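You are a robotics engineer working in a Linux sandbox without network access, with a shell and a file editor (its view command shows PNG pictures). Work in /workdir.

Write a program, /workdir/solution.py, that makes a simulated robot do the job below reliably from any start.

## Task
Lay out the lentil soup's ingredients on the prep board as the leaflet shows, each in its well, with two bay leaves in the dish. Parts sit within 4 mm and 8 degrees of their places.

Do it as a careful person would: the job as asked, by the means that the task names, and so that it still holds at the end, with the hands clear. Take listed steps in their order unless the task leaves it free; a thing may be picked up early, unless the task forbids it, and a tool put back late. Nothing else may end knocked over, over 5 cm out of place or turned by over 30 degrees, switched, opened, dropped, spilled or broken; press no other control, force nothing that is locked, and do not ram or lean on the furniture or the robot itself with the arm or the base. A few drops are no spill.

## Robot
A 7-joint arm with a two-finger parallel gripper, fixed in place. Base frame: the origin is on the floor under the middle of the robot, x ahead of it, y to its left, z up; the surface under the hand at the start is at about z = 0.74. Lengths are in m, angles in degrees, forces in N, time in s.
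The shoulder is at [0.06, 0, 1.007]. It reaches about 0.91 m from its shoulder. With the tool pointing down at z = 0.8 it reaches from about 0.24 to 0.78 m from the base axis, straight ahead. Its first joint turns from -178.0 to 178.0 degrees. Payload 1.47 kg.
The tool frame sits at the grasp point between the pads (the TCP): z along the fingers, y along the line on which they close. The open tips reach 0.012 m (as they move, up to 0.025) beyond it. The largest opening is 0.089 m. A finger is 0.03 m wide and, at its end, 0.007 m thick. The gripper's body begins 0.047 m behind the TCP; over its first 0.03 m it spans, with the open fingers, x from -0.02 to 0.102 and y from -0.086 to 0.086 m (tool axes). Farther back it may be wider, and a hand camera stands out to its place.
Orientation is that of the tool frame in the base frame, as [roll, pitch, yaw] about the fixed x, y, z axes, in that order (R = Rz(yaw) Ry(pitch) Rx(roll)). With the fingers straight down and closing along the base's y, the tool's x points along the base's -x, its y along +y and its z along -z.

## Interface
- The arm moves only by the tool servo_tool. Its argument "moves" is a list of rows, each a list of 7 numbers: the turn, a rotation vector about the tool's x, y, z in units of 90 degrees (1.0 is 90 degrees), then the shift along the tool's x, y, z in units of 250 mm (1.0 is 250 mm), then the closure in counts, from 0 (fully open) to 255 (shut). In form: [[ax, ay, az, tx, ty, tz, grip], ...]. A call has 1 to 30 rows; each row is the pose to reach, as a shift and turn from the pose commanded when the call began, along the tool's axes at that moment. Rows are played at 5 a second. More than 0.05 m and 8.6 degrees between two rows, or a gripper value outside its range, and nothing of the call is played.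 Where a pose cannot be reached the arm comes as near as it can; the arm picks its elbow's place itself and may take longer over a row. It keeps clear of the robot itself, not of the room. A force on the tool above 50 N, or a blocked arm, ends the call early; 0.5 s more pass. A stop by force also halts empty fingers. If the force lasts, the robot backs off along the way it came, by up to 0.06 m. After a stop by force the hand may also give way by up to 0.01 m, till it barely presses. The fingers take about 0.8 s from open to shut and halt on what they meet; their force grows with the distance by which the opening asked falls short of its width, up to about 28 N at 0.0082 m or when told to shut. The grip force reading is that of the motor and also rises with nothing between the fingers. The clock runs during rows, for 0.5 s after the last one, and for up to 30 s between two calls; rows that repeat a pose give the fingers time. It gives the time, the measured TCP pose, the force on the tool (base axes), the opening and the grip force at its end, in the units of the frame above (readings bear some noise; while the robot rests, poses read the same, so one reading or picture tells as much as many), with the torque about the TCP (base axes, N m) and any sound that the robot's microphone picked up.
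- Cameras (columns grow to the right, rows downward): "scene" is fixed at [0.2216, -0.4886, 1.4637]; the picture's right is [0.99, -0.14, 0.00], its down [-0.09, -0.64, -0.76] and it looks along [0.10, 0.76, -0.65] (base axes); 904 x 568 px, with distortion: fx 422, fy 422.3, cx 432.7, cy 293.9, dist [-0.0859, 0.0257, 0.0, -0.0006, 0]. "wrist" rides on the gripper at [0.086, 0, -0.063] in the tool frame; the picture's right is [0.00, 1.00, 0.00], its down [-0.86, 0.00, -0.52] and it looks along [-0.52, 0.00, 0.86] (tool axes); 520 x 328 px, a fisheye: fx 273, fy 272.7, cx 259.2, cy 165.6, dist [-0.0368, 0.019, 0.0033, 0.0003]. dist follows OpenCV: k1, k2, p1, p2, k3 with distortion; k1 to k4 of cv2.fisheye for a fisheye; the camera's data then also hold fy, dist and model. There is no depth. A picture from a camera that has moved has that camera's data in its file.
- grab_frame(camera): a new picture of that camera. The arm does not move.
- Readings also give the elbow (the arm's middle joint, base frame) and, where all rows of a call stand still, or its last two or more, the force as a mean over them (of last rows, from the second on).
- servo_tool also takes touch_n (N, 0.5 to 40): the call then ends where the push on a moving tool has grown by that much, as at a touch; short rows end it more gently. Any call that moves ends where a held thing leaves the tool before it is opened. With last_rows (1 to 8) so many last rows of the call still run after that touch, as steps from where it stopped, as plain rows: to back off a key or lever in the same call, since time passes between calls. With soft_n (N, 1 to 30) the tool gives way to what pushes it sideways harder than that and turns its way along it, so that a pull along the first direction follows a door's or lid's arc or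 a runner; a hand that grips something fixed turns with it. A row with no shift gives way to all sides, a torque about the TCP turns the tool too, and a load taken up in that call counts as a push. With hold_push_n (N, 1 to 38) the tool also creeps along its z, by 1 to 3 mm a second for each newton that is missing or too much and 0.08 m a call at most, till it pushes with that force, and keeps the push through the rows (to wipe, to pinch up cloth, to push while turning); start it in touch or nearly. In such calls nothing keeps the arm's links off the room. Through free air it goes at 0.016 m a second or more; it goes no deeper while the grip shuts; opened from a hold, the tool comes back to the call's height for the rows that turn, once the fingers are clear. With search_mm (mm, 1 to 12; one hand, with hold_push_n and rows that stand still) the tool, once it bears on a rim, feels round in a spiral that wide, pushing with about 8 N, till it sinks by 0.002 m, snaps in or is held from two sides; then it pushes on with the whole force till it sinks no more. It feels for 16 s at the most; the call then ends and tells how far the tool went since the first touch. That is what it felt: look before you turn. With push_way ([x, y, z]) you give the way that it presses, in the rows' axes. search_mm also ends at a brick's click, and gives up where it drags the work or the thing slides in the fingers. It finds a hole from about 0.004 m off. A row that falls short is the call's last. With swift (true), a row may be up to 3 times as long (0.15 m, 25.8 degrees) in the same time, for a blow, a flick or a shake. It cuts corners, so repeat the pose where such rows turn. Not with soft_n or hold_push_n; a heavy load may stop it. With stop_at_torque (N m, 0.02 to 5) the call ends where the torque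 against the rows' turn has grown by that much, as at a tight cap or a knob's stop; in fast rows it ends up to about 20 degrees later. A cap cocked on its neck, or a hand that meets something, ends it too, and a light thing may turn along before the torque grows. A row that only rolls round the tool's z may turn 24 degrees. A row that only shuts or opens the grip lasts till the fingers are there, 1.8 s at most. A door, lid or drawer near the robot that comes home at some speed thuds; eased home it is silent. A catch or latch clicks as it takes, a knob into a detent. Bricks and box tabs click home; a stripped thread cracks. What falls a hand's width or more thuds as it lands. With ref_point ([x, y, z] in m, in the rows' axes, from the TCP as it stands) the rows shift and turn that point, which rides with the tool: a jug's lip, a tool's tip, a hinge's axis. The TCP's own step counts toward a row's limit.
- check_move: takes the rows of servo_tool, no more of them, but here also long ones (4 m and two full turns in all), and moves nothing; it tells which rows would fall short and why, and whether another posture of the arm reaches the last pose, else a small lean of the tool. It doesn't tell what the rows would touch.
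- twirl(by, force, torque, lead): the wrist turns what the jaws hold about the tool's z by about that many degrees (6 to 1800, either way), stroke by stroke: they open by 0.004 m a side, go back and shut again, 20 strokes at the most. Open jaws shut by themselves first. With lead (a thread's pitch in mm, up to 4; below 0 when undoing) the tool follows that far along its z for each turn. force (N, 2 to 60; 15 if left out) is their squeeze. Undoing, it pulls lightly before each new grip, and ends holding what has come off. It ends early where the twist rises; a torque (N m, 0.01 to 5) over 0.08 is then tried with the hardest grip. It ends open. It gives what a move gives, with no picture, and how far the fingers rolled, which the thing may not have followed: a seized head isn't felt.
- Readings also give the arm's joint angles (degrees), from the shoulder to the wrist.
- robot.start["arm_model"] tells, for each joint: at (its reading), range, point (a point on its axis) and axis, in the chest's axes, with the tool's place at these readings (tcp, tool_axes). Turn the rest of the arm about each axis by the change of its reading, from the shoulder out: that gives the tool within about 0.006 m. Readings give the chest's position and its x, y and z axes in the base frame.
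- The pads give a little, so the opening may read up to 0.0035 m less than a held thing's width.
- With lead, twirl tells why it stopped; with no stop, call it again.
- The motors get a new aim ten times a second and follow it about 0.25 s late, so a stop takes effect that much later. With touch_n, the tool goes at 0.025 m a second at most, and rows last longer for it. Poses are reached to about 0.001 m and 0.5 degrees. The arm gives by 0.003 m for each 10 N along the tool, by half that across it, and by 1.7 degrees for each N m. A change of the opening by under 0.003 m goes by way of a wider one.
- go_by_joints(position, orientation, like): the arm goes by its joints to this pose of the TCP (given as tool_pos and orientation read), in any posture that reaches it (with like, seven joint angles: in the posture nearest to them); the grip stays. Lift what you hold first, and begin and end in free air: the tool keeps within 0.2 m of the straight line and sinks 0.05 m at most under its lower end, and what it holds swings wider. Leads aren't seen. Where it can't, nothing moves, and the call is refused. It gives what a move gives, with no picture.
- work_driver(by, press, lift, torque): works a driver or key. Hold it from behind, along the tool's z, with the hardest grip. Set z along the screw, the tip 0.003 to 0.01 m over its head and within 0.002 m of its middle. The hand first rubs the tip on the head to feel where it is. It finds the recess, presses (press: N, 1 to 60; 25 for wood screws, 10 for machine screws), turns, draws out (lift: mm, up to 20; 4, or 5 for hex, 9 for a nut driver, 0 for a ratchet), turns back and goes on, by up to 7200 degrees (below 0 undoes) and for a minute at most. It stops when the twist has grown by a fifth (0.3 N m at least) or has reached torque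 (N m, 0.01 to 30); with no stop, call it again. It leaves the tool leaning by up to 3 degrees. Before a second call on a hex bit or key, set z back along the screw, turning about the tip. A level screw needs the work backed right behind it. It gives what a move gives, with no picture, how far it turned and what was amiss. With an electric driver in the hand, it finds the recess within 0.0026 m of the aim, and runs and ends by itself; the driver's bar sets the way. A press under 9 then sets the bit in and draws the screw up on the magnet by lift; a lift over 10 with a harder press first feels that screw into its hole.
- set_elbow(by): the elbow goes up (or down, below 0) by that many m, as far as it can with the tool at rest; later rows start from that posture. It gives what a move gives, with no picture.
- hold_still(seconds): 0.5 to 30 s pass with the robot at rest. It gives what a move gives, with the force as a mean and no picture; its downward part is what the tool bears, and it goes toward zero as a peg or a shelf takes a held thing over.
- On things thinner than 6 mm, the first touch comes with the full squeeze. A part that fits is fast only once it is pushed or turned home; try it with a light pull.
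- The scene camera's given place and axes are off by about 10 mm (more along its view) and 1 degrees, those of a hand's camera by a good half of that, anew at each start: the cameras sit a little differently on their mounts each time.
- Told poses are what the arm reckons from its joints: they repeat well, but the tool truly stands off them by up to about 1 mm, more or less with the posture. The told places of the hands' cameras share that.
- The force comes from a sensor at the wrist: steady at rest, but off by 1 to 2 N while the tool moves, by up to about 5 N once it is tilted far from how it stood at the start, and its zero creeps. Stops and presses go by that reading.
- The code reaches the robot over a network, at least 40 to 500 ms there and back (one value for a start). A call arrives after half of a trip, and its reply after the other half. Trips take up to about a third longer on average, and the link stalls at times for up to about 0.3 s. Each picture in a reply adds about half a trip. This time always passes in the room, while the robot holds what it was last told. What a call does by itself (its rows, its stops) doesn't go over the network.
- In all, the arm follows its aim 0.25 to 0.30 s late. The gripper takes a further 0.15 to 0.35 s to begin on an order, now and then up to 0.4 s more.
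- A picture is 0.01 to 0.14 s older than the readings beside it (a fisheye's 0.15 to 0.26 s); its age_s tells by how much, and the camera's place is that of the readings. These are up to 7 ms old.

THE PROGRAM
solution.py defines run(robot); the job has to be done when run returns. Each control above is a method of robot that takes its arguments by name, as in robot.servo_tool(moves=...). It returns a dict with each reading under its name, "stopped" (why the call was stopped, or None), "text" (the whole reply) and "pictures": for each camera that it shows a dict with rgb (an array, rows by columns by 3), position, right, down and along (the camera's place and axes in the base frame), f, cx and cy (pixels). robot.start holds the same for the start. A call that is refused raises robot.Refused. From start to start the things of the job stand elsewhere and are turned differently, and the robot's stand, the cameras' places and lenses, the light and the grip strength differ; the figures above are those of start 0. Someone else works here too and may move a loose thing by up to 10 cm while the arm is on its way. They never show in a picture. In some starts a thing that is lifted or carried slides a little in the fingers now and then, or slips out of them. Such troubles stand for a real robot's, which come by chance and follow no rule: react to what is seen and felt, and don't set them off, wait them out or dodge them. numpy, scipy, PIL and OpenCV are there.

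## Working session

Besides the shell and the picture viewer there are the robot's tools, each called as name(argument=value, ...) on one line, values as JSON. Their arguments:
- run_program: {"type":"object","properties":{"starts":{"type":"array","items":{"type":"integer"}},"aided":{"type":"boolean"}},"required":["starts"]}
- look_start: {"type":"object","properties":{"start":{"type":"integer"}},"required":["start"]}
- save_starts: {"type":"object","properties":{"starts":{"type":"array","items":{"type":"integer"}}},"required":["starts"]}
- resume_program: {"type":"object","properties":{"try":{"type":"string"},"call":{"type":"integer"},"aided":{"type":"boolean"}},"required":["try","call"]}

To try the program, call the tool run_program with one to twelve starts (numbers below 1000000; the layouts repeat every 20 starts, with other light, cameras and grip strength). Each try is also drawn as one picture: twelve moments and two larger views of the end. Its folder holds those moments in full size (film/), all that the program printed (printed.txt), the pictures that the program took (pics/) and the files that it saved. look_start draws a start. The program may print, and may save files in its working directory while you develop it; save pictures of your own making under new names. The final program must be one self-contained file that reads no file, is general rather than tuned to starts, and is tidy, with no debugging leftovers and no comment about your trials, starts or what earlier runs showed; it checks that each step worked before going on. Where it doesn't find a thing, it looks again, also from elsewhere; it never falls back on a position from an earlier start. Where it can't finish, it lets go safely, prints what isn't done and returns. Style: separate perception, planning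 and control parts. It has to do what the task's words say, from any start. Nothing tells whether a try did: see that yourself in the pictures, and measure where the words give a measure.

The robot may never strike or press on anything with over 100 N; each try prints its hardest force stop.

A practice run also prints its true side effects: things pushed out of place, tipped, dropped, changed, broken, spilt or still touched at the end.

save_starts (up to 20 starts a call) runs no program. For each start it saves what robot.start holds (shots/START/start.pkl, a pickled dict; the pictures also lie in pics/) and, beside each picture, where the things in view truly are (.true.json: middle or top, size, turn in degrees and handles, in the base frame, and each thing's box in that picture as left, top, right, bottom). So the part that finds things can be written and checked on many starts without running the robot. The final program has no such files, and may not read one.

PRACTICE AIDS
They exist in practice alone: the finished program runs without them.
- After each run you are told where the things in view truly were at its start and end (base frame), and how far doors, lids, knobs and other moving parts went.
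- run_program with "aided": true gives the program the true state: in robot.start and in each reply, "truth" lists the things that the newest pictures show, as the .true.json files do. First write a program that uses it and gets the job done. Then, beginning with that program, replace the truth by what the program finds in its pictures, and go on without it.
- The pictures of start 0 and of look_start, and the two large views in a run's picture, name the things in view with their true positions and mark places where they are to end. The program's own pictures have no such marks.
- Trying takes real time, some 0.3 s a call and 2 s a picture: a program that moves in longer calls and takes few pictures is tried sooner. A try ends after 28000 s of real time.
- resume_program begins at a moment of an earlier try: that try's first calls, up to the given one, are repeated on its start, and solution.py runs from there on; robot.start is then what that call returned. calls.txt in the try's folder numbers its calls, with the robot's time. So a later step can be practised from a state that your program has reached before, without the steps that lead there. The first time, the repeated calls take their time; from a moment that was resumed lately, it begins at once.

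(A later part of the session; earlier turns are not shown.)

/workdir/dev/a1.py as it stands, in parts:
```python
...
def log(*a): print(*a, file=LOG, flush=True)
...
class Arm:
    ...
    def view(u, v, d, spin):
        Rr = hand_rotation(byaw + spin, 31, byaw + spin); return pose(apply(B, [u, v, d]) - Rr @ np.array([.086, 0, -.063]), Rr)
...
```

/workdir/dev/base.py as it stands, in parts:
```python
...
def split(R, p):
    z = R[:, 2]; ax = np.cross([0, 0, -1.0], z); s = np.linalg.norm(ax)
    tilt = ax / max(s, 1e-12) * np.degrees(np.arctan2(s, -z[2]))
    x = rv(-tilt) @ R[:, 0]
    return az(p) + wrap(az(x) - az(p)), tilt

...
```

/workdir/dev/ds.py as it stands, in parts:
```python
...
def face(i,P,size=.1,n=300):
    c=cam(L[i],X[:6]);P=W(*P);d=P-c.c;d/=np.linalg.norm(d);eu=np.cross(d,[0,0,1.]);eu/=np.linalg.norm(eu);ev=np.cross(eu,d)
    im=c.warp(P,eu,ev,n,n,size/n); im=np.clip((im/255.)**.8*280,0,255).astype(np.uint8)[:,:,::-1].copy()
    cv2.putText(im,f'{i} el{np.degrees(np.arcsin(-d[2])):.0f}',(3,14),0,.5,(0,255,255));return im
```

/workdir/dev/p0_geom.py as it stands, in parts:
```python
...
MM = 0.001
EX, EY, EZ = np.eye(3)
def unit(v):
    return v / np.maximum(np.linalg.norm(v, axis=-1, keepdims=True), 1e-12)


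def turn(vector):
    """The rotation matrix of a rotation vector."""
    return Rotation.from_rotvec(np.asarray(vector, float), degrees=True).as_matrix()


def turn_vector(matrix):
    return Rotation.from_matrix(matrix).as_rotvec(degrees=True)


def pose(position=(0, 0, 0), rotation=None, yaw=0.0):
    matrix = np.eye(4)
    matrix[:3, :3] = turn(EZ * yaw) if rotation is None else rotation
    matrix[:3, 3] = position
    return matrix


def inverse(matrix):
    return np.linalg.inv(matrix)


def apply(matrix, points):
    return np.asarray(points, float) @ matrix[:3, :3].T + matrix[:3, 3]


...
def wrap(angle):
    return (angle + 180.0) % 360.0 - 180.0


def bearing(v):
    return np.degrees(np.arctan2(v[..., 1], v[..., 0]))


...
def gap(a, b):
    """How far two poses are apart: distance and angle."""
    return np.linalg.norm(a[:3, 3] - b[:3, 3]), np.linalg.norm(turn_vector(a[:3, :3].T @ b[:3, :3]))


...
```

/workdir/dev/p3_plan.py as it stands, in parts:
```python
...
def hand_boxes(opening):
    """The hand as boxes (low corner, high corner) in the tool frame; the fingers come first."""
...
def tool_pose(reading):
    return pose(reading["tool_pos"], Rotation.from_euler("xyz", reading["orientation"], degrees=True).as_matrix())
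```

View /workdir/v/a.png

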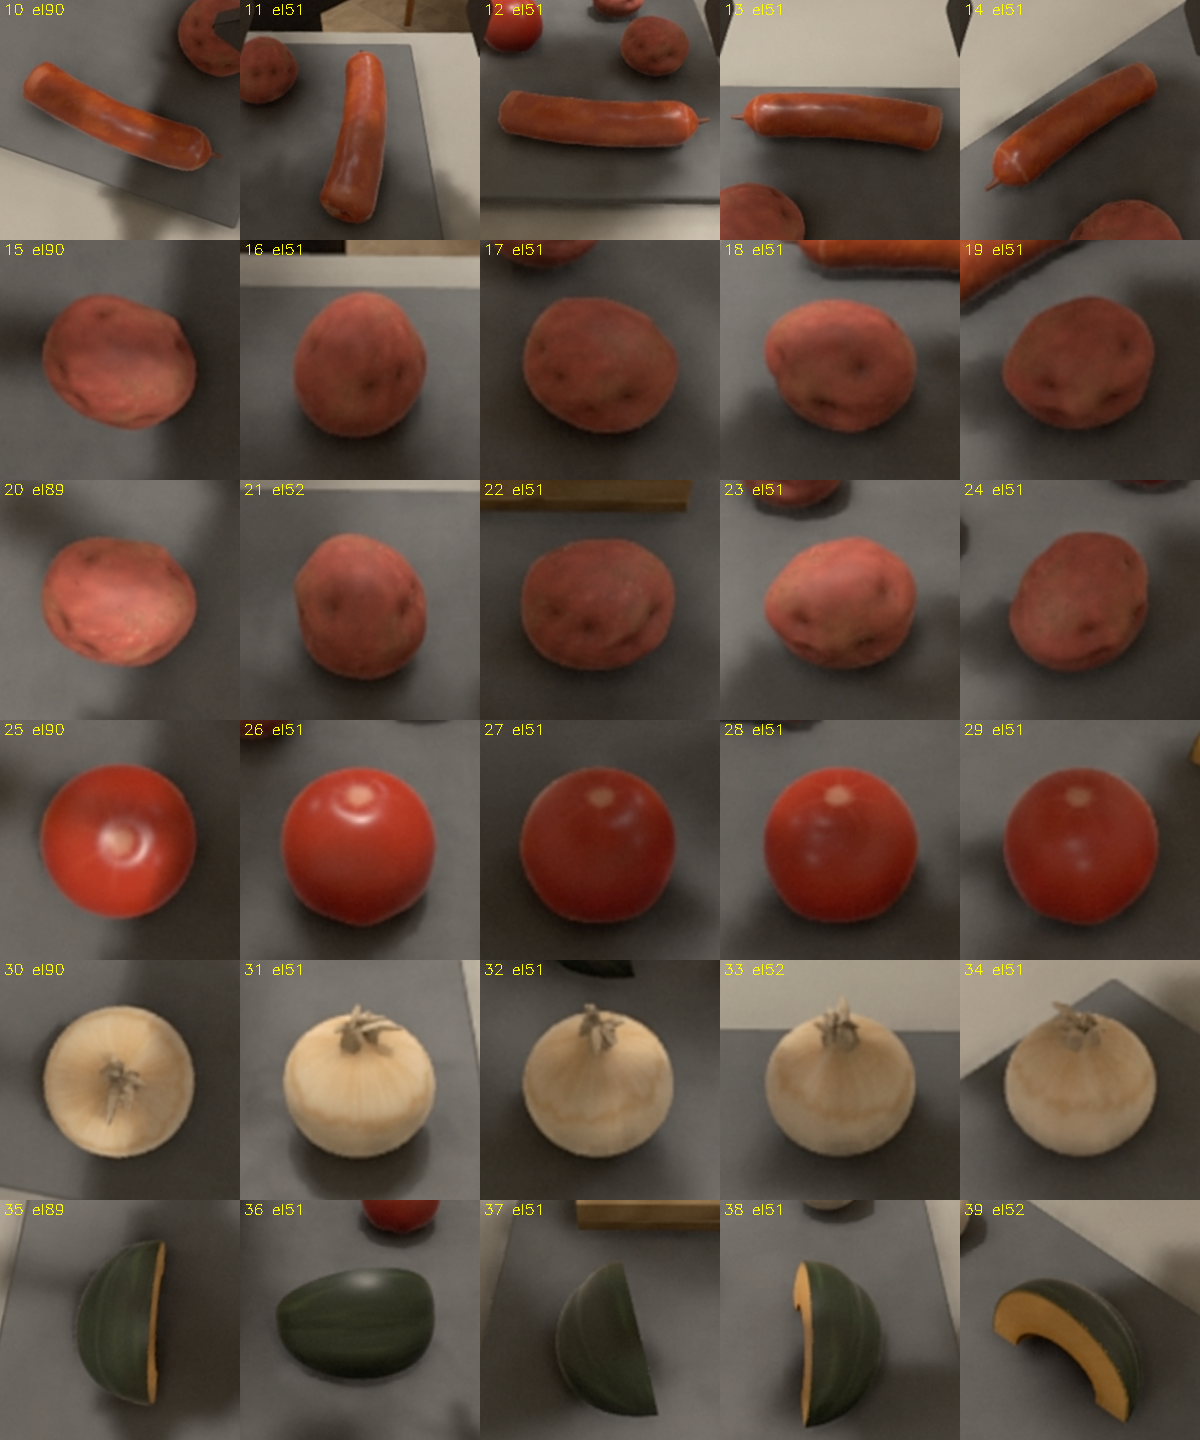

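View /workdir/v/b.png

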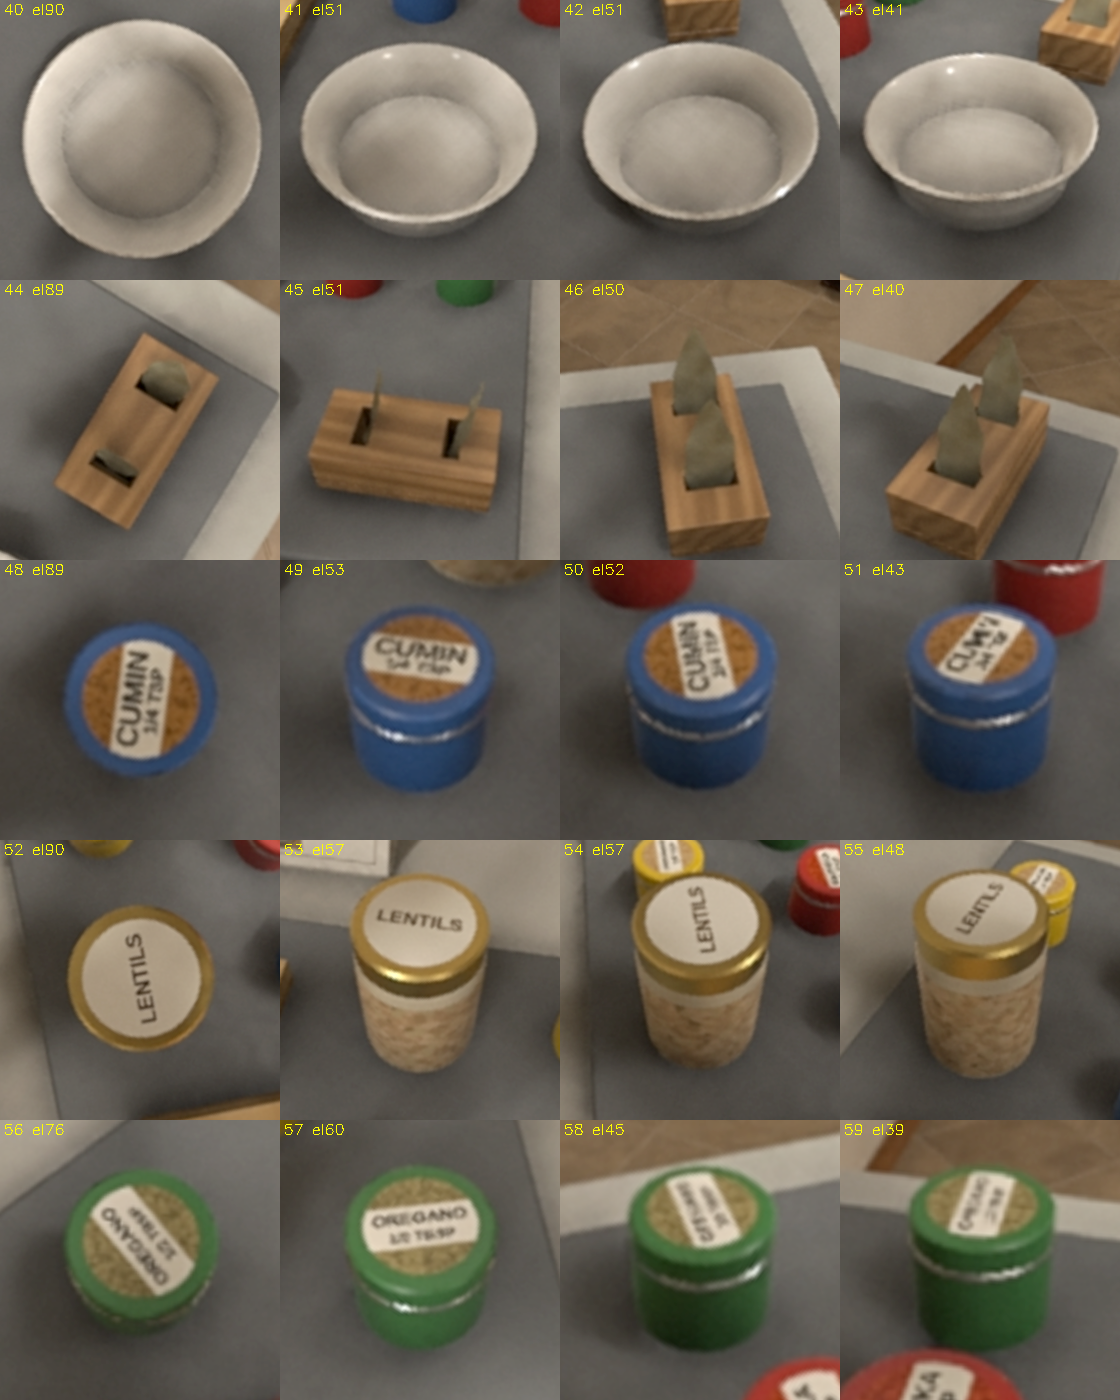

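```bash
cd /workdir/dev; cat > p1_models.py <<'E'


# =============================================================================
# The kit: the board's drawing, and the shapes and colours of the things.
# =============================================================================

BOARD_HALF = (0.180, 0.125)
BOARD_THICKNESS = 0.020
WELL_DEPTH = 0.012
SLATE_HALF = (0.440, 0.170)
SLATE_THICKNESS = 0.012

# Wells as (x, y, half length, half width, corner radius) in mm.  The board's frame has its
# origin in the middle of the top face and its y toward the leaflet.
WELLS = {name: np.array(figures) * MM for name, figures in {
    "jar": (-135, 82, 29, 29, 29),
    "oregano": (-50, 82, 21, 21, 21),
    "cumin": (25, 82, 21, 21, 21),
    "coriander": (100, 82, 21, 21, 21),
    "onion": (-135, 0, 25, 25, 25),
    "tomato": (-62, 0, 28.5, 28.5, 28.5),
    "first potato": (8, 6, 27, 27, 27),
    "second potato": (78, 16, 27, 27, 27),
    "sausage": (-100, -82, 70, 19, 0),
    "squash": (27, -82, 45, 26, 0),
    "dish": (127, -70, 42, 42, 42)}.items()}


def box_distance(points, half, corner=0.0):
    """The signed distance of points of a plane from a rectangle with rounded corners."""
    q = np.abs(points[..., :2]) - half + corner
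    return np.linalg.norm(np.maximum(q, 0), axis=-1) + np.minimum(q.max(-1), 0) - corner


def ground_height(points):
    """The height of board, slate or table under points of the board's frame."""
    on_board = box_distance(points, BOARD_HALF) < 0
    height = np.where(box_distance(points, SLATE_HALF) < 0, 0.0, -SLATE_THICKNESS) - BOARD_THICKNESS * ~on_board
    for well in WELLS.values():
        height[box_distance(points[..., :2] - well[:2], well[2:4], well[4]) < 0] = -WELL_DEPTH
    return height


def ring(count):
    angles = np.linspace(0, 2 * np.pi, count, endpoint=False)
    return np.c_[np.cos(angles), np.sin(angles), np.zeros(count)]


def board_edges():
    """Points on the edges of the board's top face, with the directions that lead off the face."""
    points, normals = [], []
    for figures, sign in [(w, -1) for w in WELLS.values()] + [(np.r_[0, 0, BOARD_HALF, 0], 1)]:
        middle, half = np.r_[figures[:2], 0], np.r_[figures[2:4], 0]
        if figures[4]:
            outward = ring(32)
            points.append(middle + outward * half)
            normals.append(sign * outward)
            continue
        for outward in ring(4):
            along = np.cross(EZ, outward)
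            shares = np.linspace(-0.88, 0.88, int(abs(along @ half) / 0.005) + 2)
            points.append(middle + (outward + np.outer(shares, along)) * half)
            normals.append(np.tile(sign * outward, (len(shares), 1)))
    return np.vstack(points), np.vstack(normals)
E
cat > p2_view.py <<'E'


# =============================================================================
# Perception: pictures, and fitting shapes to them.
# =============================================================================

class View:
    """One picture, with the camera that took it."""

    def __init__(self, picture):
        axes = np.array([picture[key] for key in ("right", "down", "along")]).T
        self.told = pose(picture["position"], Rotation.from_matrix(axes).as_matrix())
        self.frame = self.told
        self.focal = np.array([picture["f"], picture.get("fy", picture["f"])])
        self.middle = np.array([picture["cx"], picture["cy"]])
        self.dist = np.array(picture.get("dist", np.zeros(5)), float)
        self.fisheye = picture.get("model") == "fisheye"
        self.rgb = np.asarray(picture["rgb"], np.float32)
        self.usable = np.zeros(self.rgb.shape[:2], np.float32)
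        self.usable[2:-2, 2:-2] = 1

    def project(self, points, frame=None):
        """The pixels of points of the base frame; far outside for points that the lens can't see."""
        q = apply(inverse(self.frame if frame is None else frame), points)
        radius = np.maximum(np.hypot(q[..., 0], q[..., 1]), 1e-9)
        angle = np.arctan2(radius, q[..., 2])
        if self.fisheye:
            bent = angle * np.polyval(np.r_[self.dist[3::-1], 1], angle ** 2)
        else:
            bent = np.tan(angle) * np.polyval([self.dist[4], self.dist[1], self.dist[0], 1], np.tan(angle) ** 2)
        bent = np.where(angle < (1.3 if self.fisheye else 1.0), bent, 20)
        return q[..., :2] * (bent / radius)[..., None] * self.focal + self.middle

    def mask_hand(self, tool, opening):
        """Marks the pixels that show the fingers as not usable."""
        for low, high in hand_boxes(opening)[:10]:
            corners = np.array(list(itertools.product(*zip(low, high))))
            hull = cv2.convexHull(self.project(apply(tool, corners)).astype(np.int32))
            cv2.fillConvexPoly(self.usable, hull, 0)


def sample(image, pixels):
    """The image's values at pixels, interpolated; 0 outside of it."""
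    flat = pixels.reshape(-1, 2).astype(np.float32)
    padded = np.zeros((len(flat) // 1024 + 1, 1024, 2), np.float32)
    padded.reshape(-1, 2)[:len(flat)] = flat
    values = cv2.remap(image, padded, None, cv2.INTER_LINEAR)
    return values.reshape(-1, *image.shape[2:])[:len(flat)].reshape(pixels.shape[:-1] + image.shape[2:])


def level_grid(middle, half, pitch):
    """A level grid of points round a middle point, rows by columns by 3."""
    x, y = np.meshgrid(*[np.arange(-round(h / pitch), round(h / pitch) + 1) * pitch for h in half])
    return np.stack([x, y, np.zeros_like(x)], -1) + middle


def board_candidates(view, middle, half, pitch, count):
    """Rough poses of the board at a given height, the best first, by matching its drawing."""
    grid = level_grid(middle, (half, half), pitch)
    pixels = view.project(grid)
    colour = np.log(sample(view.rgb, pixels) + 10)
    seen = sample(view.usable, pixels) > 0.99
    features = np.dstack([colour[..., 0], 2 * (colour[..., 0] - colour[..., 2])])
    features[~seen] = np.median(features[seen], axis=0)
    patch = level_grid(np.zeros(3), (0.26, 0.26), pitch)
    found = []
    for yaw in range(0, 360, 4):
        local = patch @ turn(EZ * yaw)
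        inside, height = box_distance(local, BOARD_HALF), ground_height(local)
        score = 0
        for channel, drawing, where in ((0, inside < 0, inside < 0.035), (1, inside < 0, inside < 0.035),
                                        (0, height == 0, inside < -0.008)):
            weights = where.astype(np.float32)
            match = cv2.matchTemplate(features[..., channel], drawing.astype(np.float32), cv2.TM_CCOEFF_NORMED,
                                      mask=weights)
            score = score + np.clip(np.nan_to_num(match, posinf=0, neginf=0), -1, 1) / 3
        row, column = np.unravel_index(score.argmax(), score.shape)
        found.append((score.max(), pose(grid[row + len(patch) // 2, column + len(patch) // 2], yaw=yaw)))
    kept = []
    for score, board in sorted(found, key=lambda item: -item[0]):
        if all(gap(board, other)[0] > 0.15 for _, other in kept):
            kept.append((score, board))
    return kept[:count]
E
cat > lib.py <<'E'
import itertools,pickle,glob,time,sys,json,os
for _f in ['p0_geom.py','p1_models.py','p3_plan.py','p2_view.py']: exec(compile(open('/workdir/dev/'+_f).read(),_f,'exec'))
np.set_printoptions(suppress=True,precision=4,linewidth=200)
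LOGS=sorted(glob.glob('/workdir/runs/009*/log.pkl')+glob.glob('/workdir/runs/010*/log.pkl'))
def load(f): return pickle.load(open(f,'rb'))
def toolof(l): return tool_pose({'tool_pos':l[2],'orientation':l[3]})
def tile(ims,n,f='a'):
    ims=list(ims)
    while len(ims)%n: ims.append(ims[0]*0)
    cv2.imwrite(f'/workdir/v/{f}.png',np.vstack([np.hstack(ims[i:i+n]) for i in range(0,len(ims),n)]))
E
cat > t1.py <<'E'
from lib import *
for s in range(20):
    st=load(f'../shots/{s}/start.pkl'); tr=json.load(open(glob.glob(f'../shots/{s}/pics/*scene*.true.json')[0]))
    tr=tr if isinstance(tr,list) else tr.get('things',tr)
    b=[t for t in tr if t['name']=='prep board'][0]
    t=time.time(); c=board_candidates(View(st['pictures']['scene']),np.array([.25,0,.772]),1.0,.008,3)
    print(s,round(time.time()-t,1),b['centre'],b['yaw'],[(round(float(a),2),np.round((B[:2,3]-b['centre'][:2])*1000),round(wrap(bearing(B[:3,0])-b['yaw']))) for a,B in c], np.round(st['tool_pos'],2))
E
python t1.py
```

```text
0 2.3 [0.528, 0.222, 0.762] -45.0 [(0.74, array([ 2., 26.]), 1), (0.25, array([-886.,   -6.]), 77)] [0.26 0.31 1.06]
1 2.3 [0.528, 0.222, 0.762] -45.0 [(0.78, array([-6.,  2.]), 1), (0.35, array([ 138., -942.]), -39), (0.32, array([ 130., -750.]), 137)] [ 0.46 -0.07  1.1 ]
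2 2.4 [0.539, 0.221, 0.762] -44.0 [(0.81, array([7., 3.]), 0), (0.29, array([ -25., -645.]), -136), (0.26, array([-1033.,  -381.]), 100)] [0.26 0.4  1.07]
3 2.4 [0.528, 0.222, 0.762] -45.0 [(0.78, array([ 2., -6.]), 1), (0.31, array([  74., -726.]), -51), (0.24, array([-790., -310.]), 49)] [ 0.38 -0.08  1.09]
4 2.4 [0.528, 0.222, 0.762] -45.0 [(0.7, array([-14.,   2.]), 1), (0.33, array([ 154., -694.]), -139), (0.29, array([-798., -422.]), -87)] [0.41 0.35 1.09]
5 2.4 [0.532, 0.224, 0.762] -45.0 [(0.77, array([-10.,   8.]), 1), (0.35, array([-914.,  104.]), -87), (0.3, array([-242., -296.]), -47)] [0.4  0.1  1.03]
6 2.4 [0.528, 0.222, 0.762] -45.0 [(0.71, array([10., -6.]), 1), (0.3, array([-870.,  -62.]), 77), (0.26, array([-534., -638.]), -79)] [0.41 0.06 1.02]
7 2.4 [0.536, 0.229, 0.762] -45.0 [(0.77, array([  2., -13.]), 1), (0.28, array([-350., -805.]), -139), (0.25, array([-174., -365.]), 61)] [0.4  0.01 1.05]
8 2.5 [0.528, 0.222, 0.762] -45.0 [(0.74, array([ 2., -6.]), 1)] [0.18 0.37 1.06]
9 2.5 [0.528, 0.222, 0.762] -45.0 [(0.81, array([10.,  2.]), 1), (0.32, array([-190., -310.]), -31), (0.27, array([-734., -430.]), -83)] [0.36 0.1  1.08]
10 2.5 [0.538, 0.221, 0.762] -45.0 [(0.75, array([  8., -21.]), 1), (0.36, array([   8., -949.]), -31), (0.35, array([-904., -333.]), -67)] [0.45 0.05 1.  ]
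11 2.5 [0.528, 0.222, 0.762] -45.0 [(0.75, array([ 10., -14.]), 1), (0.28, array([-326., -446.]), 45), (0.28, array([ 178., -710.]), -131)] [0.39 0.13 1.06]
12 2.5 [0.528, 0.222, 0.762] -45.0 [(0.77, array([  2., -22.]), 1), (0.41, array([ 186., -854.]), 153), (0.34, array([-790.,  218.]), -87)] [ 0.48 -0.13  1.01]
13 2.4 [0.528, 0.222, 0.762] -45.0 [(0.78, array([ 2., 10.]), 1), (0.35, array([ 250., -878.]), 153), (0.31, array([-206., -942.]), 141)] [ 0.44 -0.14  1.04]
14 2.4 [0.528, 0.222, 0.762] -45.0 [(0.75, array([18.,  2.]), 1), (0.29, array([-222., -286.]), -47), (0.24, array([-590.,  -30.]), -63)] [0.46 0.04 1.02]
15 2.4 [0.543, 0.224, 0.762] -45.0 [(0.74, array([-13.,  16.]), 1), (0.29, array([-605., -592.]), -103), (0.27, array([-925.,  -32.]), 81)] [0.24 0.4  1.06]
16 2.4 [0.528, 0.222, 0.762] -45.0 [(0.76, array([10., -6.]), 1), (0.24, array([-198., -222.]), -47), (0.22, array([-574.,  138.]), 57)] [0.44 0.13 1.01]
17 2.4 [0.528, 0.222, 0.762] -45.0 [(0.7, array([-14., -22.]), 1), (0.3, array([-742.,  194.]), 85), (0.29, array([-238., -310.]), 137)] [0.45 0.12 1.01]
18 2.6 [0.528, 0.222, 0.762] -45.0 [(0.75, array([ 2., -6.]), 1)] [0.38 0.37 1.08]
19 2.3 [0.528, 0.222, 0.762] -45.0 [(0.75, array([-14.,  10.]), 1)] [0.44 0.3  1.05]
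```

```bash
cd /workdir/dev; cat > p2_fit.py <<'E'


def nudge(step):
    """The pose of a small shift (the first three figures) and turn (the last three)."""
    return pose(step[:3], turn(step[3:]))


class Trace:
    """Where one picture shows edges near the expected outline of a shape."""

    def __init__(self, view, place, points, normals, reach, judge):
        pixels = view.project(apply(place, points))
        offsets = np.arange(-reach - 3, reach + 3.1, 0.5)
        lines = pixels[:, None] + offsets[:, None] * normals[:, None]
        usable = ndimage.minimum_filter1d(sample(view.usable, lines), 7, axis=1) > 0.99
        keep = usable[:, len(offsets) // 2]
        colours = sample(view.rgb, lines)
        slopes = ndimage.gaussian_filter1d(colours, 1.3, axis=1, order=1) * 2
        brightness = ndimage.uniform_filter1d(colours.mean(-1), 13, axis=1) + 15
        size, credit = judge(lines, slopes)
        before, here, after = size[:, :-2], size[:, 1:-1], size[:, 2:]
        peak = (here > before) & (here >= after) & usable[:, 1:-1] & (np.abs(offsets[1:-1]) <= reach)
        contrast = (np.maximum(here, 0) * (credit / brightness)[:, 1:-1] * peak) ** 2
        self.view, self.points, self.normals, self.pixels = view, points[keep], normals[keep], pixels[keep]
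        self.offsets = (offsets[1:-1] + 0.25 * peak * (before - after) / np.minimum(before - 2 * here + after, -1e-6))[keep]
        self.weights = (contrast / (contrast.max(1, keepdims=True, initial=0) + FAINT_EDGE ** 2))[keep]

    def rates(self, place, with_mount):
        """How the outline moves along its normals with the shape's pose and the camera's mount."""
        steps = np.diag([1e-5] * 3 + [1e-3] * 3)
        moved = [self.view.project(apply(place @ nudge(step), self.points)) for step in steps]
        if with_mount:
            moved += [self.view.project(apply(place, self.points), self.view.frame @ nudge(step)) for step in steps]
        return np.sum((np.array(moved) - self.pixels) * self.normals, -1).T / np.resize(steps.diagonal(), len(moved))

    def pull(self, expected, blur):
        """For each point, the offset of the edges near the expected offset, and how sure that is."""
        weights = self.weights * np.exp(-0.5 * ((self.offsets - expected[:, None]) / blur) ** 2)
        total = weights.sum(1)
        return np.sum(weights * self.offsets, 1) / (total + 1e-12), total / (total + 0.15)

    def support(self):
        """For each point, whether an edge lies on it."""
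        return np.any((self.weights > 0.2) & (np.abs(self.offsets) < 1.0), axis=1)


FAINT_EDGE = 0.025
EDGE_ERROR = 1.0


def solve_edges(traces, rates, reach, stiffness, lead):
    """The step that lays outlines on their edges, against a stiffness that draws the step toward -lead."""
    step = np.zeros(len(lead))
    for blur in np.geomspace(max(reach / 2, 0.8), max(reach / 6, 0.6), 6):
        matrix, vector = stiffness.copy(), -stiffness @ lead
        for trace, rate in zip(traces, rates):
            offsets, sure = trace.pull(rate @ step, blur)
            weighted = rate.T * sure / max(EDGE_ERROR, blur) ** 2
            matrix += weighted @ rate
            vector += weighted @ offsets
        step = np.linalg.solve(matrix, vector)
    return step


def trace_board(view, board, reach):
    points, outward = board_edges()
    placed, outward = apply(board, points), outward @ board[:3, :3].T
    pixels = view.project(placed)
    normals = unit(view.project(placed + 1e-4 * np.cross(outward, EZ)) - pixels) @ [[0, 1], [-1, 0]]
    normals *= np.sign(np.sum(normals * (view.project(placed + 1e-4 * outward) - pixels), 1, keepdims=True))
    return Trace(view, board, points, normals, reach, lambda lines, slopes: (-slopes[..., 0], 1.0))


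def calibrate(views, board, mount, spread, reaches):
    """The board's pose and the error of the camera's mount, with the share of edges that bear them out."""
    stiffness, lead = np.diag(np.array(spread, float) ** -2), np.zeros(12)
    for reach in reaches:
        for view in views:
            view.frame = view.told @ mount
        traces = [trace_board(view, board, reach) for view in views]
        step = solve_edges(traces, [trace.rates(board, True) for trace in traces], reach, stiffness, lead)
        board, mount, lead = board @ nudge(step[:6]), mount @ nudge(step[6:]), lead + step
    for view in views:
        view.frame = view.told @ mount
    return board, mount, np.mean(np.concatenate([trace.support() for trace in traces]))
E
sed -i "s/'p2_view.py'\]/'p2_view.py','p2_fit.py']/; s/^import itertools/from scipy import ndimage\nimport itertools/" lib.py
cat >> lib.py <<'E'
def viewof(l,mount=np.eye(4)):
    v=View(l[1]); v.mask_hand(toolof(l),l[5] if len(l)>5 else .0888); v.frame=v.told@mount; return v
E
cat > t2.py <<'E'
from lib import *
out={}
for f in LOGS:
    L=load(f); V=[viewof(l) for l in L[:5]]; b=[t for t in L[0][4] if t['name']=='prep board'][0]
    t=time.time()
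    sc,B=board_candidates(V[0],np.array([*V[0].frame[:2,3],.772]),.36,.004,1)[0]
    B1,M,q=calibrate(V[:1],B,np.eye(4),[.01,.01,.01,.01,.01,3]+[1e-6]*3+[1]*3,[12,6,3])
    B2,M,q2=calibrate(V,B1,M,[.01,.01,.01,.01,.01,3]+[.007]*3+[1]*3,[14,10,6,3,2,2])
    tr=[trace_board(v,B2,2) for v in V]; r=np.concatenate([abs(x.pull(np.zeros(len(x.points)),1)[0][x.support()]) for x in tr])
    print(f.split('/')[3],round(time.time()-t,1),round(float(sc),2),round(q,2),round(q2,2),np.round((B2[:3,3]-[*b['centre'][:2],.772])*1000,1),np.round(bearing(B2[:3,0])-b['yaw'],1),np.round(M[:3,3]*1000,1),np.round(turn_vector(M[:3,:3]),2),np.median(r).round(2))
    out[f]=(B2,M)
pickle.dump(out,open('cals.pkl','wb'))
E
python t2.py
```

```text
009_start1 2.9 0.74 1.0 1.0 [ 0.1 -0.9 -0.1] -0.1 [-0.3  4.2 -0.3] [-0.22  0.11  0.32] 0.15
009_start10 2.9 0.76 1.0 1.0 [ 0.1  0.8 -2.1] 0.3 [-0.  -3.4 -1.3] [-0.66  0.1  -0.14] 0.28
009_start2 2.9 0.75 1.0 0.99 [ 0.1 -0.6  8. ] -0.2 [ 1.4 -0.5 -8.6] [ 0.53 -0.26  0.13] 0.27
009_start3 2.9 0.7 1.0 0.98 [0.3 0.4 3.4] -0.0 [0.5 0.6 1.2] [0.24 0.39 0.05] 0.27
009_start5 2.9 0.67 1.0 0.99 [ 0.5 -0.5 -8.6] -0.2 [-3.6 -6.5 -0.2] [-0.24  0.57 -0.49] 0.11
009_start7 3.0 0.69 1.0 0.89 [ 1.5 -0.4  8.4] 0.3 [ 2.6 -0.9 -2.8] [-0.11 -0.51  0.56] 0.39
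010_start104 3.1 0.67 1.0 0.99 [  0.    0.3 -19.1] -0.2 [-1.3  0.2  7. ] [ 0.42  0.42 -0.42] 0.3
010_start106 3.1 0.61 0.99 0.99 [ 0.1 -0.4 10.3] -0.0 [-1.7  3.7 -0.2] [0.45 0.59 0.05] 0.14
010_start108 3.1 0.66 1.0 0.97 [ 1.3 -0.4 11.4] -0.2 [-1.8  0.4 -4.9] [0.2  0.13 0.09] 0.3
010_start109 3.0 0.71 1.0 0.99 [-0.4 -0.  -2.8] -0.0 [ 4.2 -4.7 -3.8] [-0.03  0.47  0.04] 0.28
010_start111 3.0 0.71 1.0 0.98 [ 0.7 -0.6 -2.6] -0.1 [ 2.7 -7.3 -3.8] [ 0.15 -0.21 -0.15] 0.29
010_start112 3.1 0.62 0.98 0.97 [  0.5  -1.3 -11.7] -0.2 [-2.6  6.3 -0.4] [-0.22 -0.49  0.02] 0.26
010_start113 3.0 0.59 0.98 0.98 [ -0.5  -0.9 -15.5] 0.1 [5.9 4.5 0.2] [ 0.32  0.45 -0.38] 0.19
010_start114 3.0 0.69 1.0 0.99 [-0.2 -0.8 -1.9] 0.0 [-0.1 -4.  -7.5] [0.1  0.54 0.23] 0.25
010_start115 2.9 0.58 0.99 0.98 [ 1.6  0.2 -9. ] 0.0 [ 2.3  2.2 -9.2] [-0.01 -0.37 -0.04] 0.18
010_start117 2.9 0.62 0.98 0.97 [ -0.5  -1.  -13.4] -0.0 [ 9.8 -3.5 -0.8] [-0.01  0.31  0.28] 0.31
010_start118 3.0 0.71 1.0 0.95 [-0.5  0.1 15.4] 0.0 [ -1.2   2.  -14.5] [-0.52 -0.23  0.33] 0.31
010_start119 3.0 0.69 0.98 0.99 [ -0.6   0.  -20.8] -0.0 [ 1.9  6.9 20.9] [-0.17  0.42  0.1 ] 0.21
```

```bash
cd /workdir/dev; cat > t2.py <<'E'
from lib import *
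out={}
for f in LOGS:
    L=load(f); V=[viewof(l) for l in L[:5]]; b=[t for t in L[0][4] if t['name']=='prep board'][0]
    t=time.time()
    B=pose([*b['centre'][:2],.772],yaw=b['yaw'])
    B1,M,q=calibrate(V[:1],B,np.eye(4),[.001,.001,1e-5,.01,.01,.3]+[.007]*3+[1]*3,[12,6,3])
    B2,M,q2=calibrate(V,B1,M,[.01,.01,1e-5,.01,.01,3]+[.007]*3+[1]*3,[14,10,6,3])
    V+=[viewof(l) for l in L if l[0]=='left'][:8]
    B2,M,q2=calibrate(V,B2,M,[.01,.01,1e-5,.01,.01,3]+[.007]*3+[1]*3,[4,3,2])
    tr=[trace_board(v,B2,2) for v in V]; r=[np.median(abs(x.pull(np.zeros(len(x.points)),1)[0][x.support()])) for x in tr]
    p=L[0][1]
    print(f.split('/')[3],p['f'],p['cx'],p['dist'][0],p['age_s'],round(q2,2),np.round((B2[:3,3]-[*b['centre'][:2],.772])*1000,1),np.round(M[:3,3]*1000,1),np.round(turn_vector(M[:3,:3]),2),np.round(r,2))
    out[f]=(B2,M)
pickle.dump(out,open('cals.pkl','wb'))
L=load('../runs/005_start16/log.pkl');V=[viewof(l[:4]) for l in L[:10]]
B=pose([.528,.222,.772],yaw=-45)
B2,M,q2=calibrate(V,B,np.eye(4),[.01,.01,.01,.01,.01,3]+[.007]*3+[1]*3,[14,10,6,3,2,2]);print(B2[:3,3],M[:3,3]*1000,q2)
tr=[trace_board(v,B2,2) for v in V];print([np.median(abs(x.pull(np.zeros(len(x.points)),1)[0][x.support()])).round(2) for x in tr])
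pickle.dump((B2,M),open('cal005.pkl','wb'))
E
python t2.py
```

```text
009_start1 273.0 259.2 -0.0368 0.206 0.9 [ 0.2 -0.9  0. ] [-0.3  3.7 -0.4] [-0.3   0.12  0.32] [0.17 0.16 0.16 0.14 0.14 0.17 0.15 0.2  0.25 0.17 0.16 0.17 0.2 ]
009_start10 273.0 259.2 -0.0368 0.175 0.89 [ 0.1  0.6 -0. ] [-0.2 -2.6 -3.2] [-0.53  0.1  -0.15] [0.3  0.27 0.34 0.27 0.28 0.32 0.21 0.32 0.33 0.27 0.25 0.31 0.29]
009_start2 273.0 259.2 -0.0368 0.224 0.86 [-0.1 -0.3  0. ] [ 0.7 -1.2 -0.5] [ 0.42 -0.17  0.13] [0.26 0.4  0.25 0.23 0.47 0.4  0.22 0.34 0.39 0.29 0.28 0.33 0.35]
009_start3 273.0 259.2 -0.0368 0.235 0.78 [0.  0.7 0. ] [ 0.5 -0.6  5. ] [0.01 0.34 0.02] [0.23 0.23 0.5  0.39 0.44 0.22 0.35 0.36 0.22 0.48 0.52 0.47 0.6 ]
009_start5 273.0 259.2 -0.0368 0.219 0.9 [ 0.4 -0.5 -0. ] [-3.1 -6.  -8.6] [-0.16  0.5  -0.5 ] [0.15 0.16 0.12 0.13 0.11 0.12 0.1  0.34 0.44 0.28 0.13 0.25 0.16]
009_start7 273.0 259.2 -0.0368 0.209 0.78 [ 1.3 -0.1  0. ] [ 2.6 -1.9  6.1] [-0.25 -0.57  0.47] [0.48 0.4  0.59 0.28 0.26 0.31 0.29 0.37 0.32 0.33 0.31 0.42 0.33]
010_start104 273.0 259.2 -0.0368 0.19 0.84 [ 0.   0.5 -0. ] [ -0.5   1.9 -11.8] [ 0.69  0.33 -0.46] [0.31 0.34 0.27 0.41 0.42 0.34 0.29 0.51 0.3  0.31 0.25 0.41 0.37]
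010_start106 273.0 259.2 -0.0368 0.206 0.89 [ 0.2 -0.1  0. ] [-1.9  3.  10.1] [0.34 0.6  0.01] [0.15 0.22 0.15 0.24 0.18 0.2  0.21 0.21 0.36 0.26 0.17 0.15 0.22]
010_start108 273.0 259.2 -0.0368 0.24 0.82 [ 0.8 -0.3  0. ] [-3.6  0.2  6.3] [0.12 0.34 0.03] [0.37 0.43 0.23 0.49 0.5  0.38 0.41 0.27 0.59 0.23 0.4  0.2  0.22]
010_start109 273.0 259.2 -0.0368 0.24 0.89 [-0.4 -0.1  0. ] [ 3.8 -4.7 -6.5] [-0.03  0.53  0.03] [0.26 0.27 0.31 0.29 0.27 0.34 0.33 0.31 0.26 0.3  0.29 0.27 0.32]
010_start111 273.0 259.2 -0.0368 0.239 0.83 [-0.1 -0.4 -0. ] [ 2.4 -5.8 -6.1] [ 0.35 -0.27 -0.18] [0.45 0.43 0.36 0.49 0.21 0.33 0.31 0.29 0.43 0.42 0.32 0.48 0.38]
010_start112 273.0 259.2 -0.0368 0.204 0.85 [ 0.5 -1.2  0. ] [ -3.    5.  -11.6] [-0.48 -0.44  0.05] [0.33 0.23 0.31 0.23 0.5  0.49 0.56 0.19 0.33 0.26 0.51 0.45 0.51]
010_start113 273.0 259.2 -0.0368 0.24 0.87 [-0.3 -0.5  0. ] [  6.1   3.4 -15. ] [ 0.14  0.41 -0.42] [0.31 0.24 0.22 0.36 0.17 0.24 0.3  0.27 0.16 0.28 0.42 0.31 0.25]
010_start114 273.0 259.2 -0.0368 0.212 0.85 [-0.3 -1.  -0. ] [-0.5 -4.4 -8.8] [0.02 0.56 0.18] [0.29 0.36 0.42 0.31 0.33 0.51 0.18 0.35 0.49 0.54 0.35 0.44 0.45]
010_start115 273.0 259.2 -0.0368 0.189 0.89 [1.5 0.2 0. ] [  1.5   1.5 -18.1] [-0.12 -0.27 -0.07] [0.28 0.16 0.16 0.23 0.27 0.2  0.24 0.21 0.16 0.27 0.19 0.2  0.37]
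010_start117 273.0 259.2 -0.0368 0.239 0.83 [-0.6 -0.4  0. ] [ 10.4  -5.2 -13.6] [-0.26  0.21  0.28] [0.23 0.24 0.47 0.59 0.52 0.48 0.23 0.43 0.29 0.48 0.21 0.29 0.25]
010_start118 273.0 259.2 -0.0368 0.235 0.74 [-0.5 -0.2  0. ] [-2.9  1.8  1.1] [-0.58  0.    0.3 ] [0.39 0.38 0.36 0.5  0.47 0.52 0.61 0.31 0.4  0.45 0.48 0.33 0.34]
010_start119 273.0 259.2 -0.0368 0.172 0.88 [-0.7  0.2 -0. ] [2.3 7.8 0.6] [-0.04  0.35  0.05] [0.26 0.37 0.24 0.34 0.17 0.22 0.23 0.4  0.21 0.27 0.45 0.37 0.33]
[0.5287 0.2223 0.7709] [-1.3153  1.1133 -1.4419] 0.9964935349550734
[np.float64(0.2), np.float64(0.19), np.float64(0.19), np.float64(0.18), np.float64(0.2), np.float64(0.23), np.float64(0.18), np.float64(0.19), np.float64(0.2), np.float64(0.21)]
```

```bash
cd /workdir/dev; python - <<'E'
import re
s=open('p2_view.py').read()
a=s.index('class View'); b=s.index('    def mask_hand')
s=s[:a]+'''def nudge(step):
    """The pose of a small shift (the first three figures) and turn (the last three)."""
    return pose(step[:3], turn(step[3:6]))


# A camera's error: shift and turn of its mount, then focal length, picture middle and distortion.
CAMERA_SPREAD = np.array([0.007, 0.007, 0.010, 0.8, 0.8, 0.8, 0.02, 0.005, 4.0, 4.0, 0.02, 0.01])


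class View:
    """One picture, with the camera that took it."""

    def __init__(self, picture, error=np.zeros(len(CAMERA_SPREAD))):
        axes = np.array([picture[key] for key in ("right", "down", "along")]).T
        self.told = pose(picture["position"], Rotation.from_matrix(axes).as_matrix())
        self.error = error
        self.focal = np.array([picture["f"], picture.get("fy", picture["f"])])
        self.middle = np.array([picture["cx"], picture["cy"]])
        self.dist = np.array(picture.get("dist", np.zeros(5)), float)
        self.fisheye = picture.get("model") == "fisheye"
        self.rgb = np.asarray(picture["rgb"], np.float32)
        self.usable = np.zeros(self.rgb.shape[:2], np.float32)
        self.usable[2:-2, 2:-2] = 1

    @property
    def frame(self):
        return self.told @ nudge(self.error)

    def project(self, points, change=0.0):
        """The pixels of points of the base frame; far outside for points that the lens can't see."""
        error = self.error + change
        q = apply(inverse(self.told @ nudge(error)), points)
        radius = np.maximum(np.hypot(q[..., 0], q[..., 1]), 1e-9)
        angle = np.arctan2(radius, q[..., 2])
        k = self.dist + np.pad(error[10:], (0, len(self.dist) - 2))
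        if self.fisheye:
            bent = angle * np.polyval([k[3], k[2], k[1], k[0], 1], angle ** 2)
        else:
            bent = np.tan(angle) * np.polyval([k[4], k[1], k[0], 1], np.tan(angle) ** 2)
        bent = np.where(angle < (1.3 if self.fisheye else 1.0), bent, 20)
        focal = self.focal * (1 + error[6] + np.array([0, error[7]]))
        return q[..., :2] * (bent / radius)[..., None] * focal + self.middle + error[8:10]

'''+s[b:]
open('p2_view.py','w').write(s)
s=open('p2_fit.py').read()
a=s.index('def nudge'); b=s.index('class Trace'); s=s[:a]+s[b:]
a=s.index('    def rates'); b=s.index('    def pull')
s=s[:a]+'''    def rates(self, place, with_camera=False):
        """How the outline moves along its normals with the shape's pose and the camera's error."""
        sizes = np.array([1e-5] * 3 + [1e-3] * 3)
        moved = [self.view.project(apply(place @ nudge(step), self.points)) for step in np.diag(sizes)]
        if with_camera:
            moved += [self.view.project(apply(place, self.points), step) for step in np.diag(CAMERA_SPREAD / 1000)]
            sizes = np.r_[sizes, CAMERA_SPREAD / 1000]
        return np.sum((np.array(moved) - self.pixels) * self.normals, -1).T / sizes

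'''+s[b:]
a=s.index('def calibrate')
s=s[:a]+'''def fit_board(views, board, spread, reaches, with_camera=False):
    """The board's pose and the share of its edges that bear it out; can also correct the camera's error."""
    error = views[0].error
    stiffness = np.diag(np.r_[spread, CAMERA_SPREAD if with_camera else []] ** -2.0)
    lead = np.r_[np.zeros(6), error if with_camera else []]
    for reach in reaches:
        traces = [trace_board(view, board, reach) for view in views]
        step = solve_edges(traces, [trace.rates(board, with_camera) for trace in traces], reach, stiffness, lead)
        board, lead = board @ nudge(step), lead + step
        if with_camera:
            error += step[6:]
    return board, np.concatenate([trace.support() for trace in traces])
'''
open('p2_fit.py','w').write(s)
s=open('lib.py').read()
s=s[:s.index('def viewof')]+'''def viewof(l,E):
    v=View(l[1],E); v.mask_hand(toolof(l),l[5] if len(l)>5 else .0888); return v
'''
open('lib.py','w').write(s)
E
cat > t2.py <<'E'
from lib import *
out={}
for f in LOGS:
    E=np.zeros(12);L=load(f); V=[viewof(l,E) for l in L[:5]]; b=[t for t in L[0][4] if t['name']=='prep board'][0]
    B=pose([*b['centre'][:2],.772],yaw=b['yaw'])
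    B,q=fit_board(V[:1],B,[.001,.001,1e-5,.01,.01,.3],[12,6,3],True)
    B,q=fit_board(V,B,[.01,.01,1e-5,.01,.01,3],[14,10,6,3],True)
    V+=[viewof(l,E) for l in L if l[0]=='left'][:8]
    B,q=fit_board(V,B,[.01,.01,1e-5,.01,.01,3],[4,3,2],True)
    tr=[trace_board(v,B,2) for v in V]; r=[np.median(abs(x.pull(np.zeros(len(x.points)),1)[0][x.support()])) for x in tr]
    print(f.split('/')[3],round(q.mean(),2),np.round((B[:3,3]-[*b['centre'][:2],.772])*1000,1),np.round(E[:3]*1000,1),np.round(E[3:6],2),np.round(E[6:],3),np.round(np.median(r),2),np.round(max(r),2))
    out[f]=(B,E)
pickle.dump(out,open('cals.pkl','wb'))
E=np.zeros(12);L=load('../runs/005_start16/log.pkl');V=[viewof(l[:4],E) for l in L[:10]]
B=pose([.528,.222,.772],yaw=-45)
B,q=fit_board(V,B,[.01,.01,.01,.01,.01,3],[14,10,6,3,2,2],True);print(B[:3,3],E,q.mean())
tr=[trace_board(v,B,2) for v in V];print(np.round([np.median(abs(x.pull(np.zeros(len(x.points)),1)[0][x.support()])) for x in tr],2))
pickle.dump((B,E),open('cal005.pkl','wb'))
E
python t2.py
```

```text
009_start1 0.91 [ 0.2 -0.9 -0. ] [-0.3  3.7 -0.5] [-0.25  0.21  0.32] [ 0.    -0.     0.462 -0.272 -0.     0.   ] 0.16 0.26
009_start10 0.89 [ 0.1  0.7 -0. ] [-0.3 -2.6 -3.1] [-0.57 -0.19 -0.14] [-0.002  0.    -1.501  0.151  0.003 -0.002] 0.3 0.35
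009_start2 0.87 [-0.1 -0.3  0. ] [ 0.8 -1.4  0.4] [ 0.78 -0.26  0.12] [-0.003  0.001 -0.352 -1.816 -0.003  0.004] 0.31 0.38
009_start3 0.79 [0.  0.7 0. ] [ 0.8 -0.8  6.2] [0.29 0.69 0.02] [-0.002 -0.     1.867 -1.415 -0.007  0.005] 0.36 0.5
009_start5 0.91 [ 0.4 -0.4 -0. ] [-3.1 -5.8 -8.3] [-0.24  0.56 -0.49] [-0.002 -0.     0.278  0.507  0.002 -0.   ] 0.16 0.39
009_start7 0.8 [ 1.2 -0.1  0. ] [ 2.6 -2.3  6.8] [ 0.19 -0.81  0.5 ] [-0.003  0.001 -1.22  -2.372  0.001  0.001] 0.32 0.45
010_start104 0.87 [ 0.1  0.6 -0. ] [-0.5  2.  -9.7] [ 0.51  0.49 -0.45] [-0.008 -0.     0.804  0.991  0.001  0.002] 0.33 0.41
010_start106 0.89 [ 0.2 -0.1  0. ] [-1.9  3.   9.8] [0.31 0.51 0.01] [ 0.001 -0.    -0.45   0.128 -0.001  0.001] 0.21 0.37
010_start108 0.82 [ 0.8 -0.4  0. ] [-3.6 -0.   5.7] [0.23 0.19 0.02] [ 0.005  0.    -0.642 -0.739 -0.008  0.005] 0.32 0.65
010_start109 0.89 [-0.4 -0.1  0. ] [ 3.8 -4.8 -6.4] [-0.01  0.39  0.03] [-0.001  0.001 -0.707 -0.15   0.001 -0.   ] 0.29 0.35
010_start111 0.83 [-0.  -0.4  0. ] [ 2.4 -5.7 -6.2] [ 0.34 -0.37 -0.18] [ 0.    -0.001 -0.515  0.214 -0.001  0.002] 0.39 0.54
010_start112 0.87 [ 0.4 -1.2  0. ] [-2.7  4.9 -9.7] [-0.16 -0.25  0.04] [-0.005 -0.     1.134 -1.462 -0.006  0.007] 0.29 0.63
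010_start113 0.89 [-0.3 -0.5  0. ] [  6.2   3.4 -14.4] [ 0.29  0.62 -0.41] [-0.002 -0.001  1.052 -0.65   0.     0.001] 0.27 0.38
010_start114 0.85 [-0.3 -0.9  0. ] [-0.5 -4.3 -7.5] [-0.01  0.48  0.19] [-0.005 -0.    -0.376  0.281  0.001  0.001] 0.34 0.53
010_start115 0.9 [1.6 0.2 0. ] [  1.5   1.4 -18.2] [-0.27 -0.5  -0.08] [ 0.001  0.001 -1.154  0.524 -0.005  0.003] 0.21 0.39
010_start117 0.86 [-0.6 -0.5  0. ] [ 10.6  -5.6 -12.3] [0.32 0.38 0.27] [-0.004  0.002  0.99  -2.893 -0.004  0.005] 0.21 0.55
010_start118 0.75 [-0.6 -0.3 -0. ] [-2.7  1.6  1.3] [-0.35  0.12  0.3 ] [-0.001  0.001  0.68  -1.188  0.001 -0.002] 0.38 0.62
010_start119 0.89 [-0.7  0.2 -0. ] [2.3 7.9 2.4] [0.22 0.43 0.05] [-0.009 -0.001  0.365 -0.999  0.007 -0.001] 0.25 0.37
[0.5287 0.2223 0.7709] [-0.0013  0.0011 -0.002  -0.3552  0.195  -0.695   0.0016  0.0001 -0.3992  0.2519  0.0023 -0.0022] 0.9969331872946331
[0.18 0.2  0.19 0.19 0.19 0.23 0.17 0.19 0.19 0.21]
```

```bash
cd /workdir/dev; cat > t3.py <<'E'
from lib import *
C=load('cals.pkl'); ims=[]
for f,i in ((LOGS[16],0),(LOGS[3],0),(LOGS[0],0),(LOGS[16],1)):
    L=load(f);B,E=C[f];v=viewof(L[i],E)
    B,q=fit_board([v],B,[.01,.01,.01,1,1,3],[3,2])
    t=trace_board(v,B,2);o,s=t.pull(np.zeros(len(t.points)),1)
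    im=cv2.resize(np.clip(v.rgb[:,:,::-1]*(1-.4*(v.usable[...,None]<1))*1.2,0,255).astype(np.uint8),None,fx=2,fy=2)
    for p,n,oo in zip(t.pixels,t.normals,o):
        cv2.line(im,tuple((p*2+.5).round().astype(int)),tuple((p*2+.5+n*oo*20).round().astype(int)),(0,255,0) if oo>0 else (255,0,0),1)
    ims.append(im[:,130:-130]);print(np.median(o),np.median(abs(o)))
tile(ims,2)
E
python t3.py
```

```text
0.17245386111943764 0.17658687494243422
0.18728375742818354 0.19265387183974658
0.1505225960918093 0.15188746797184327
0.1615778330790466 0.1659074155963553
```

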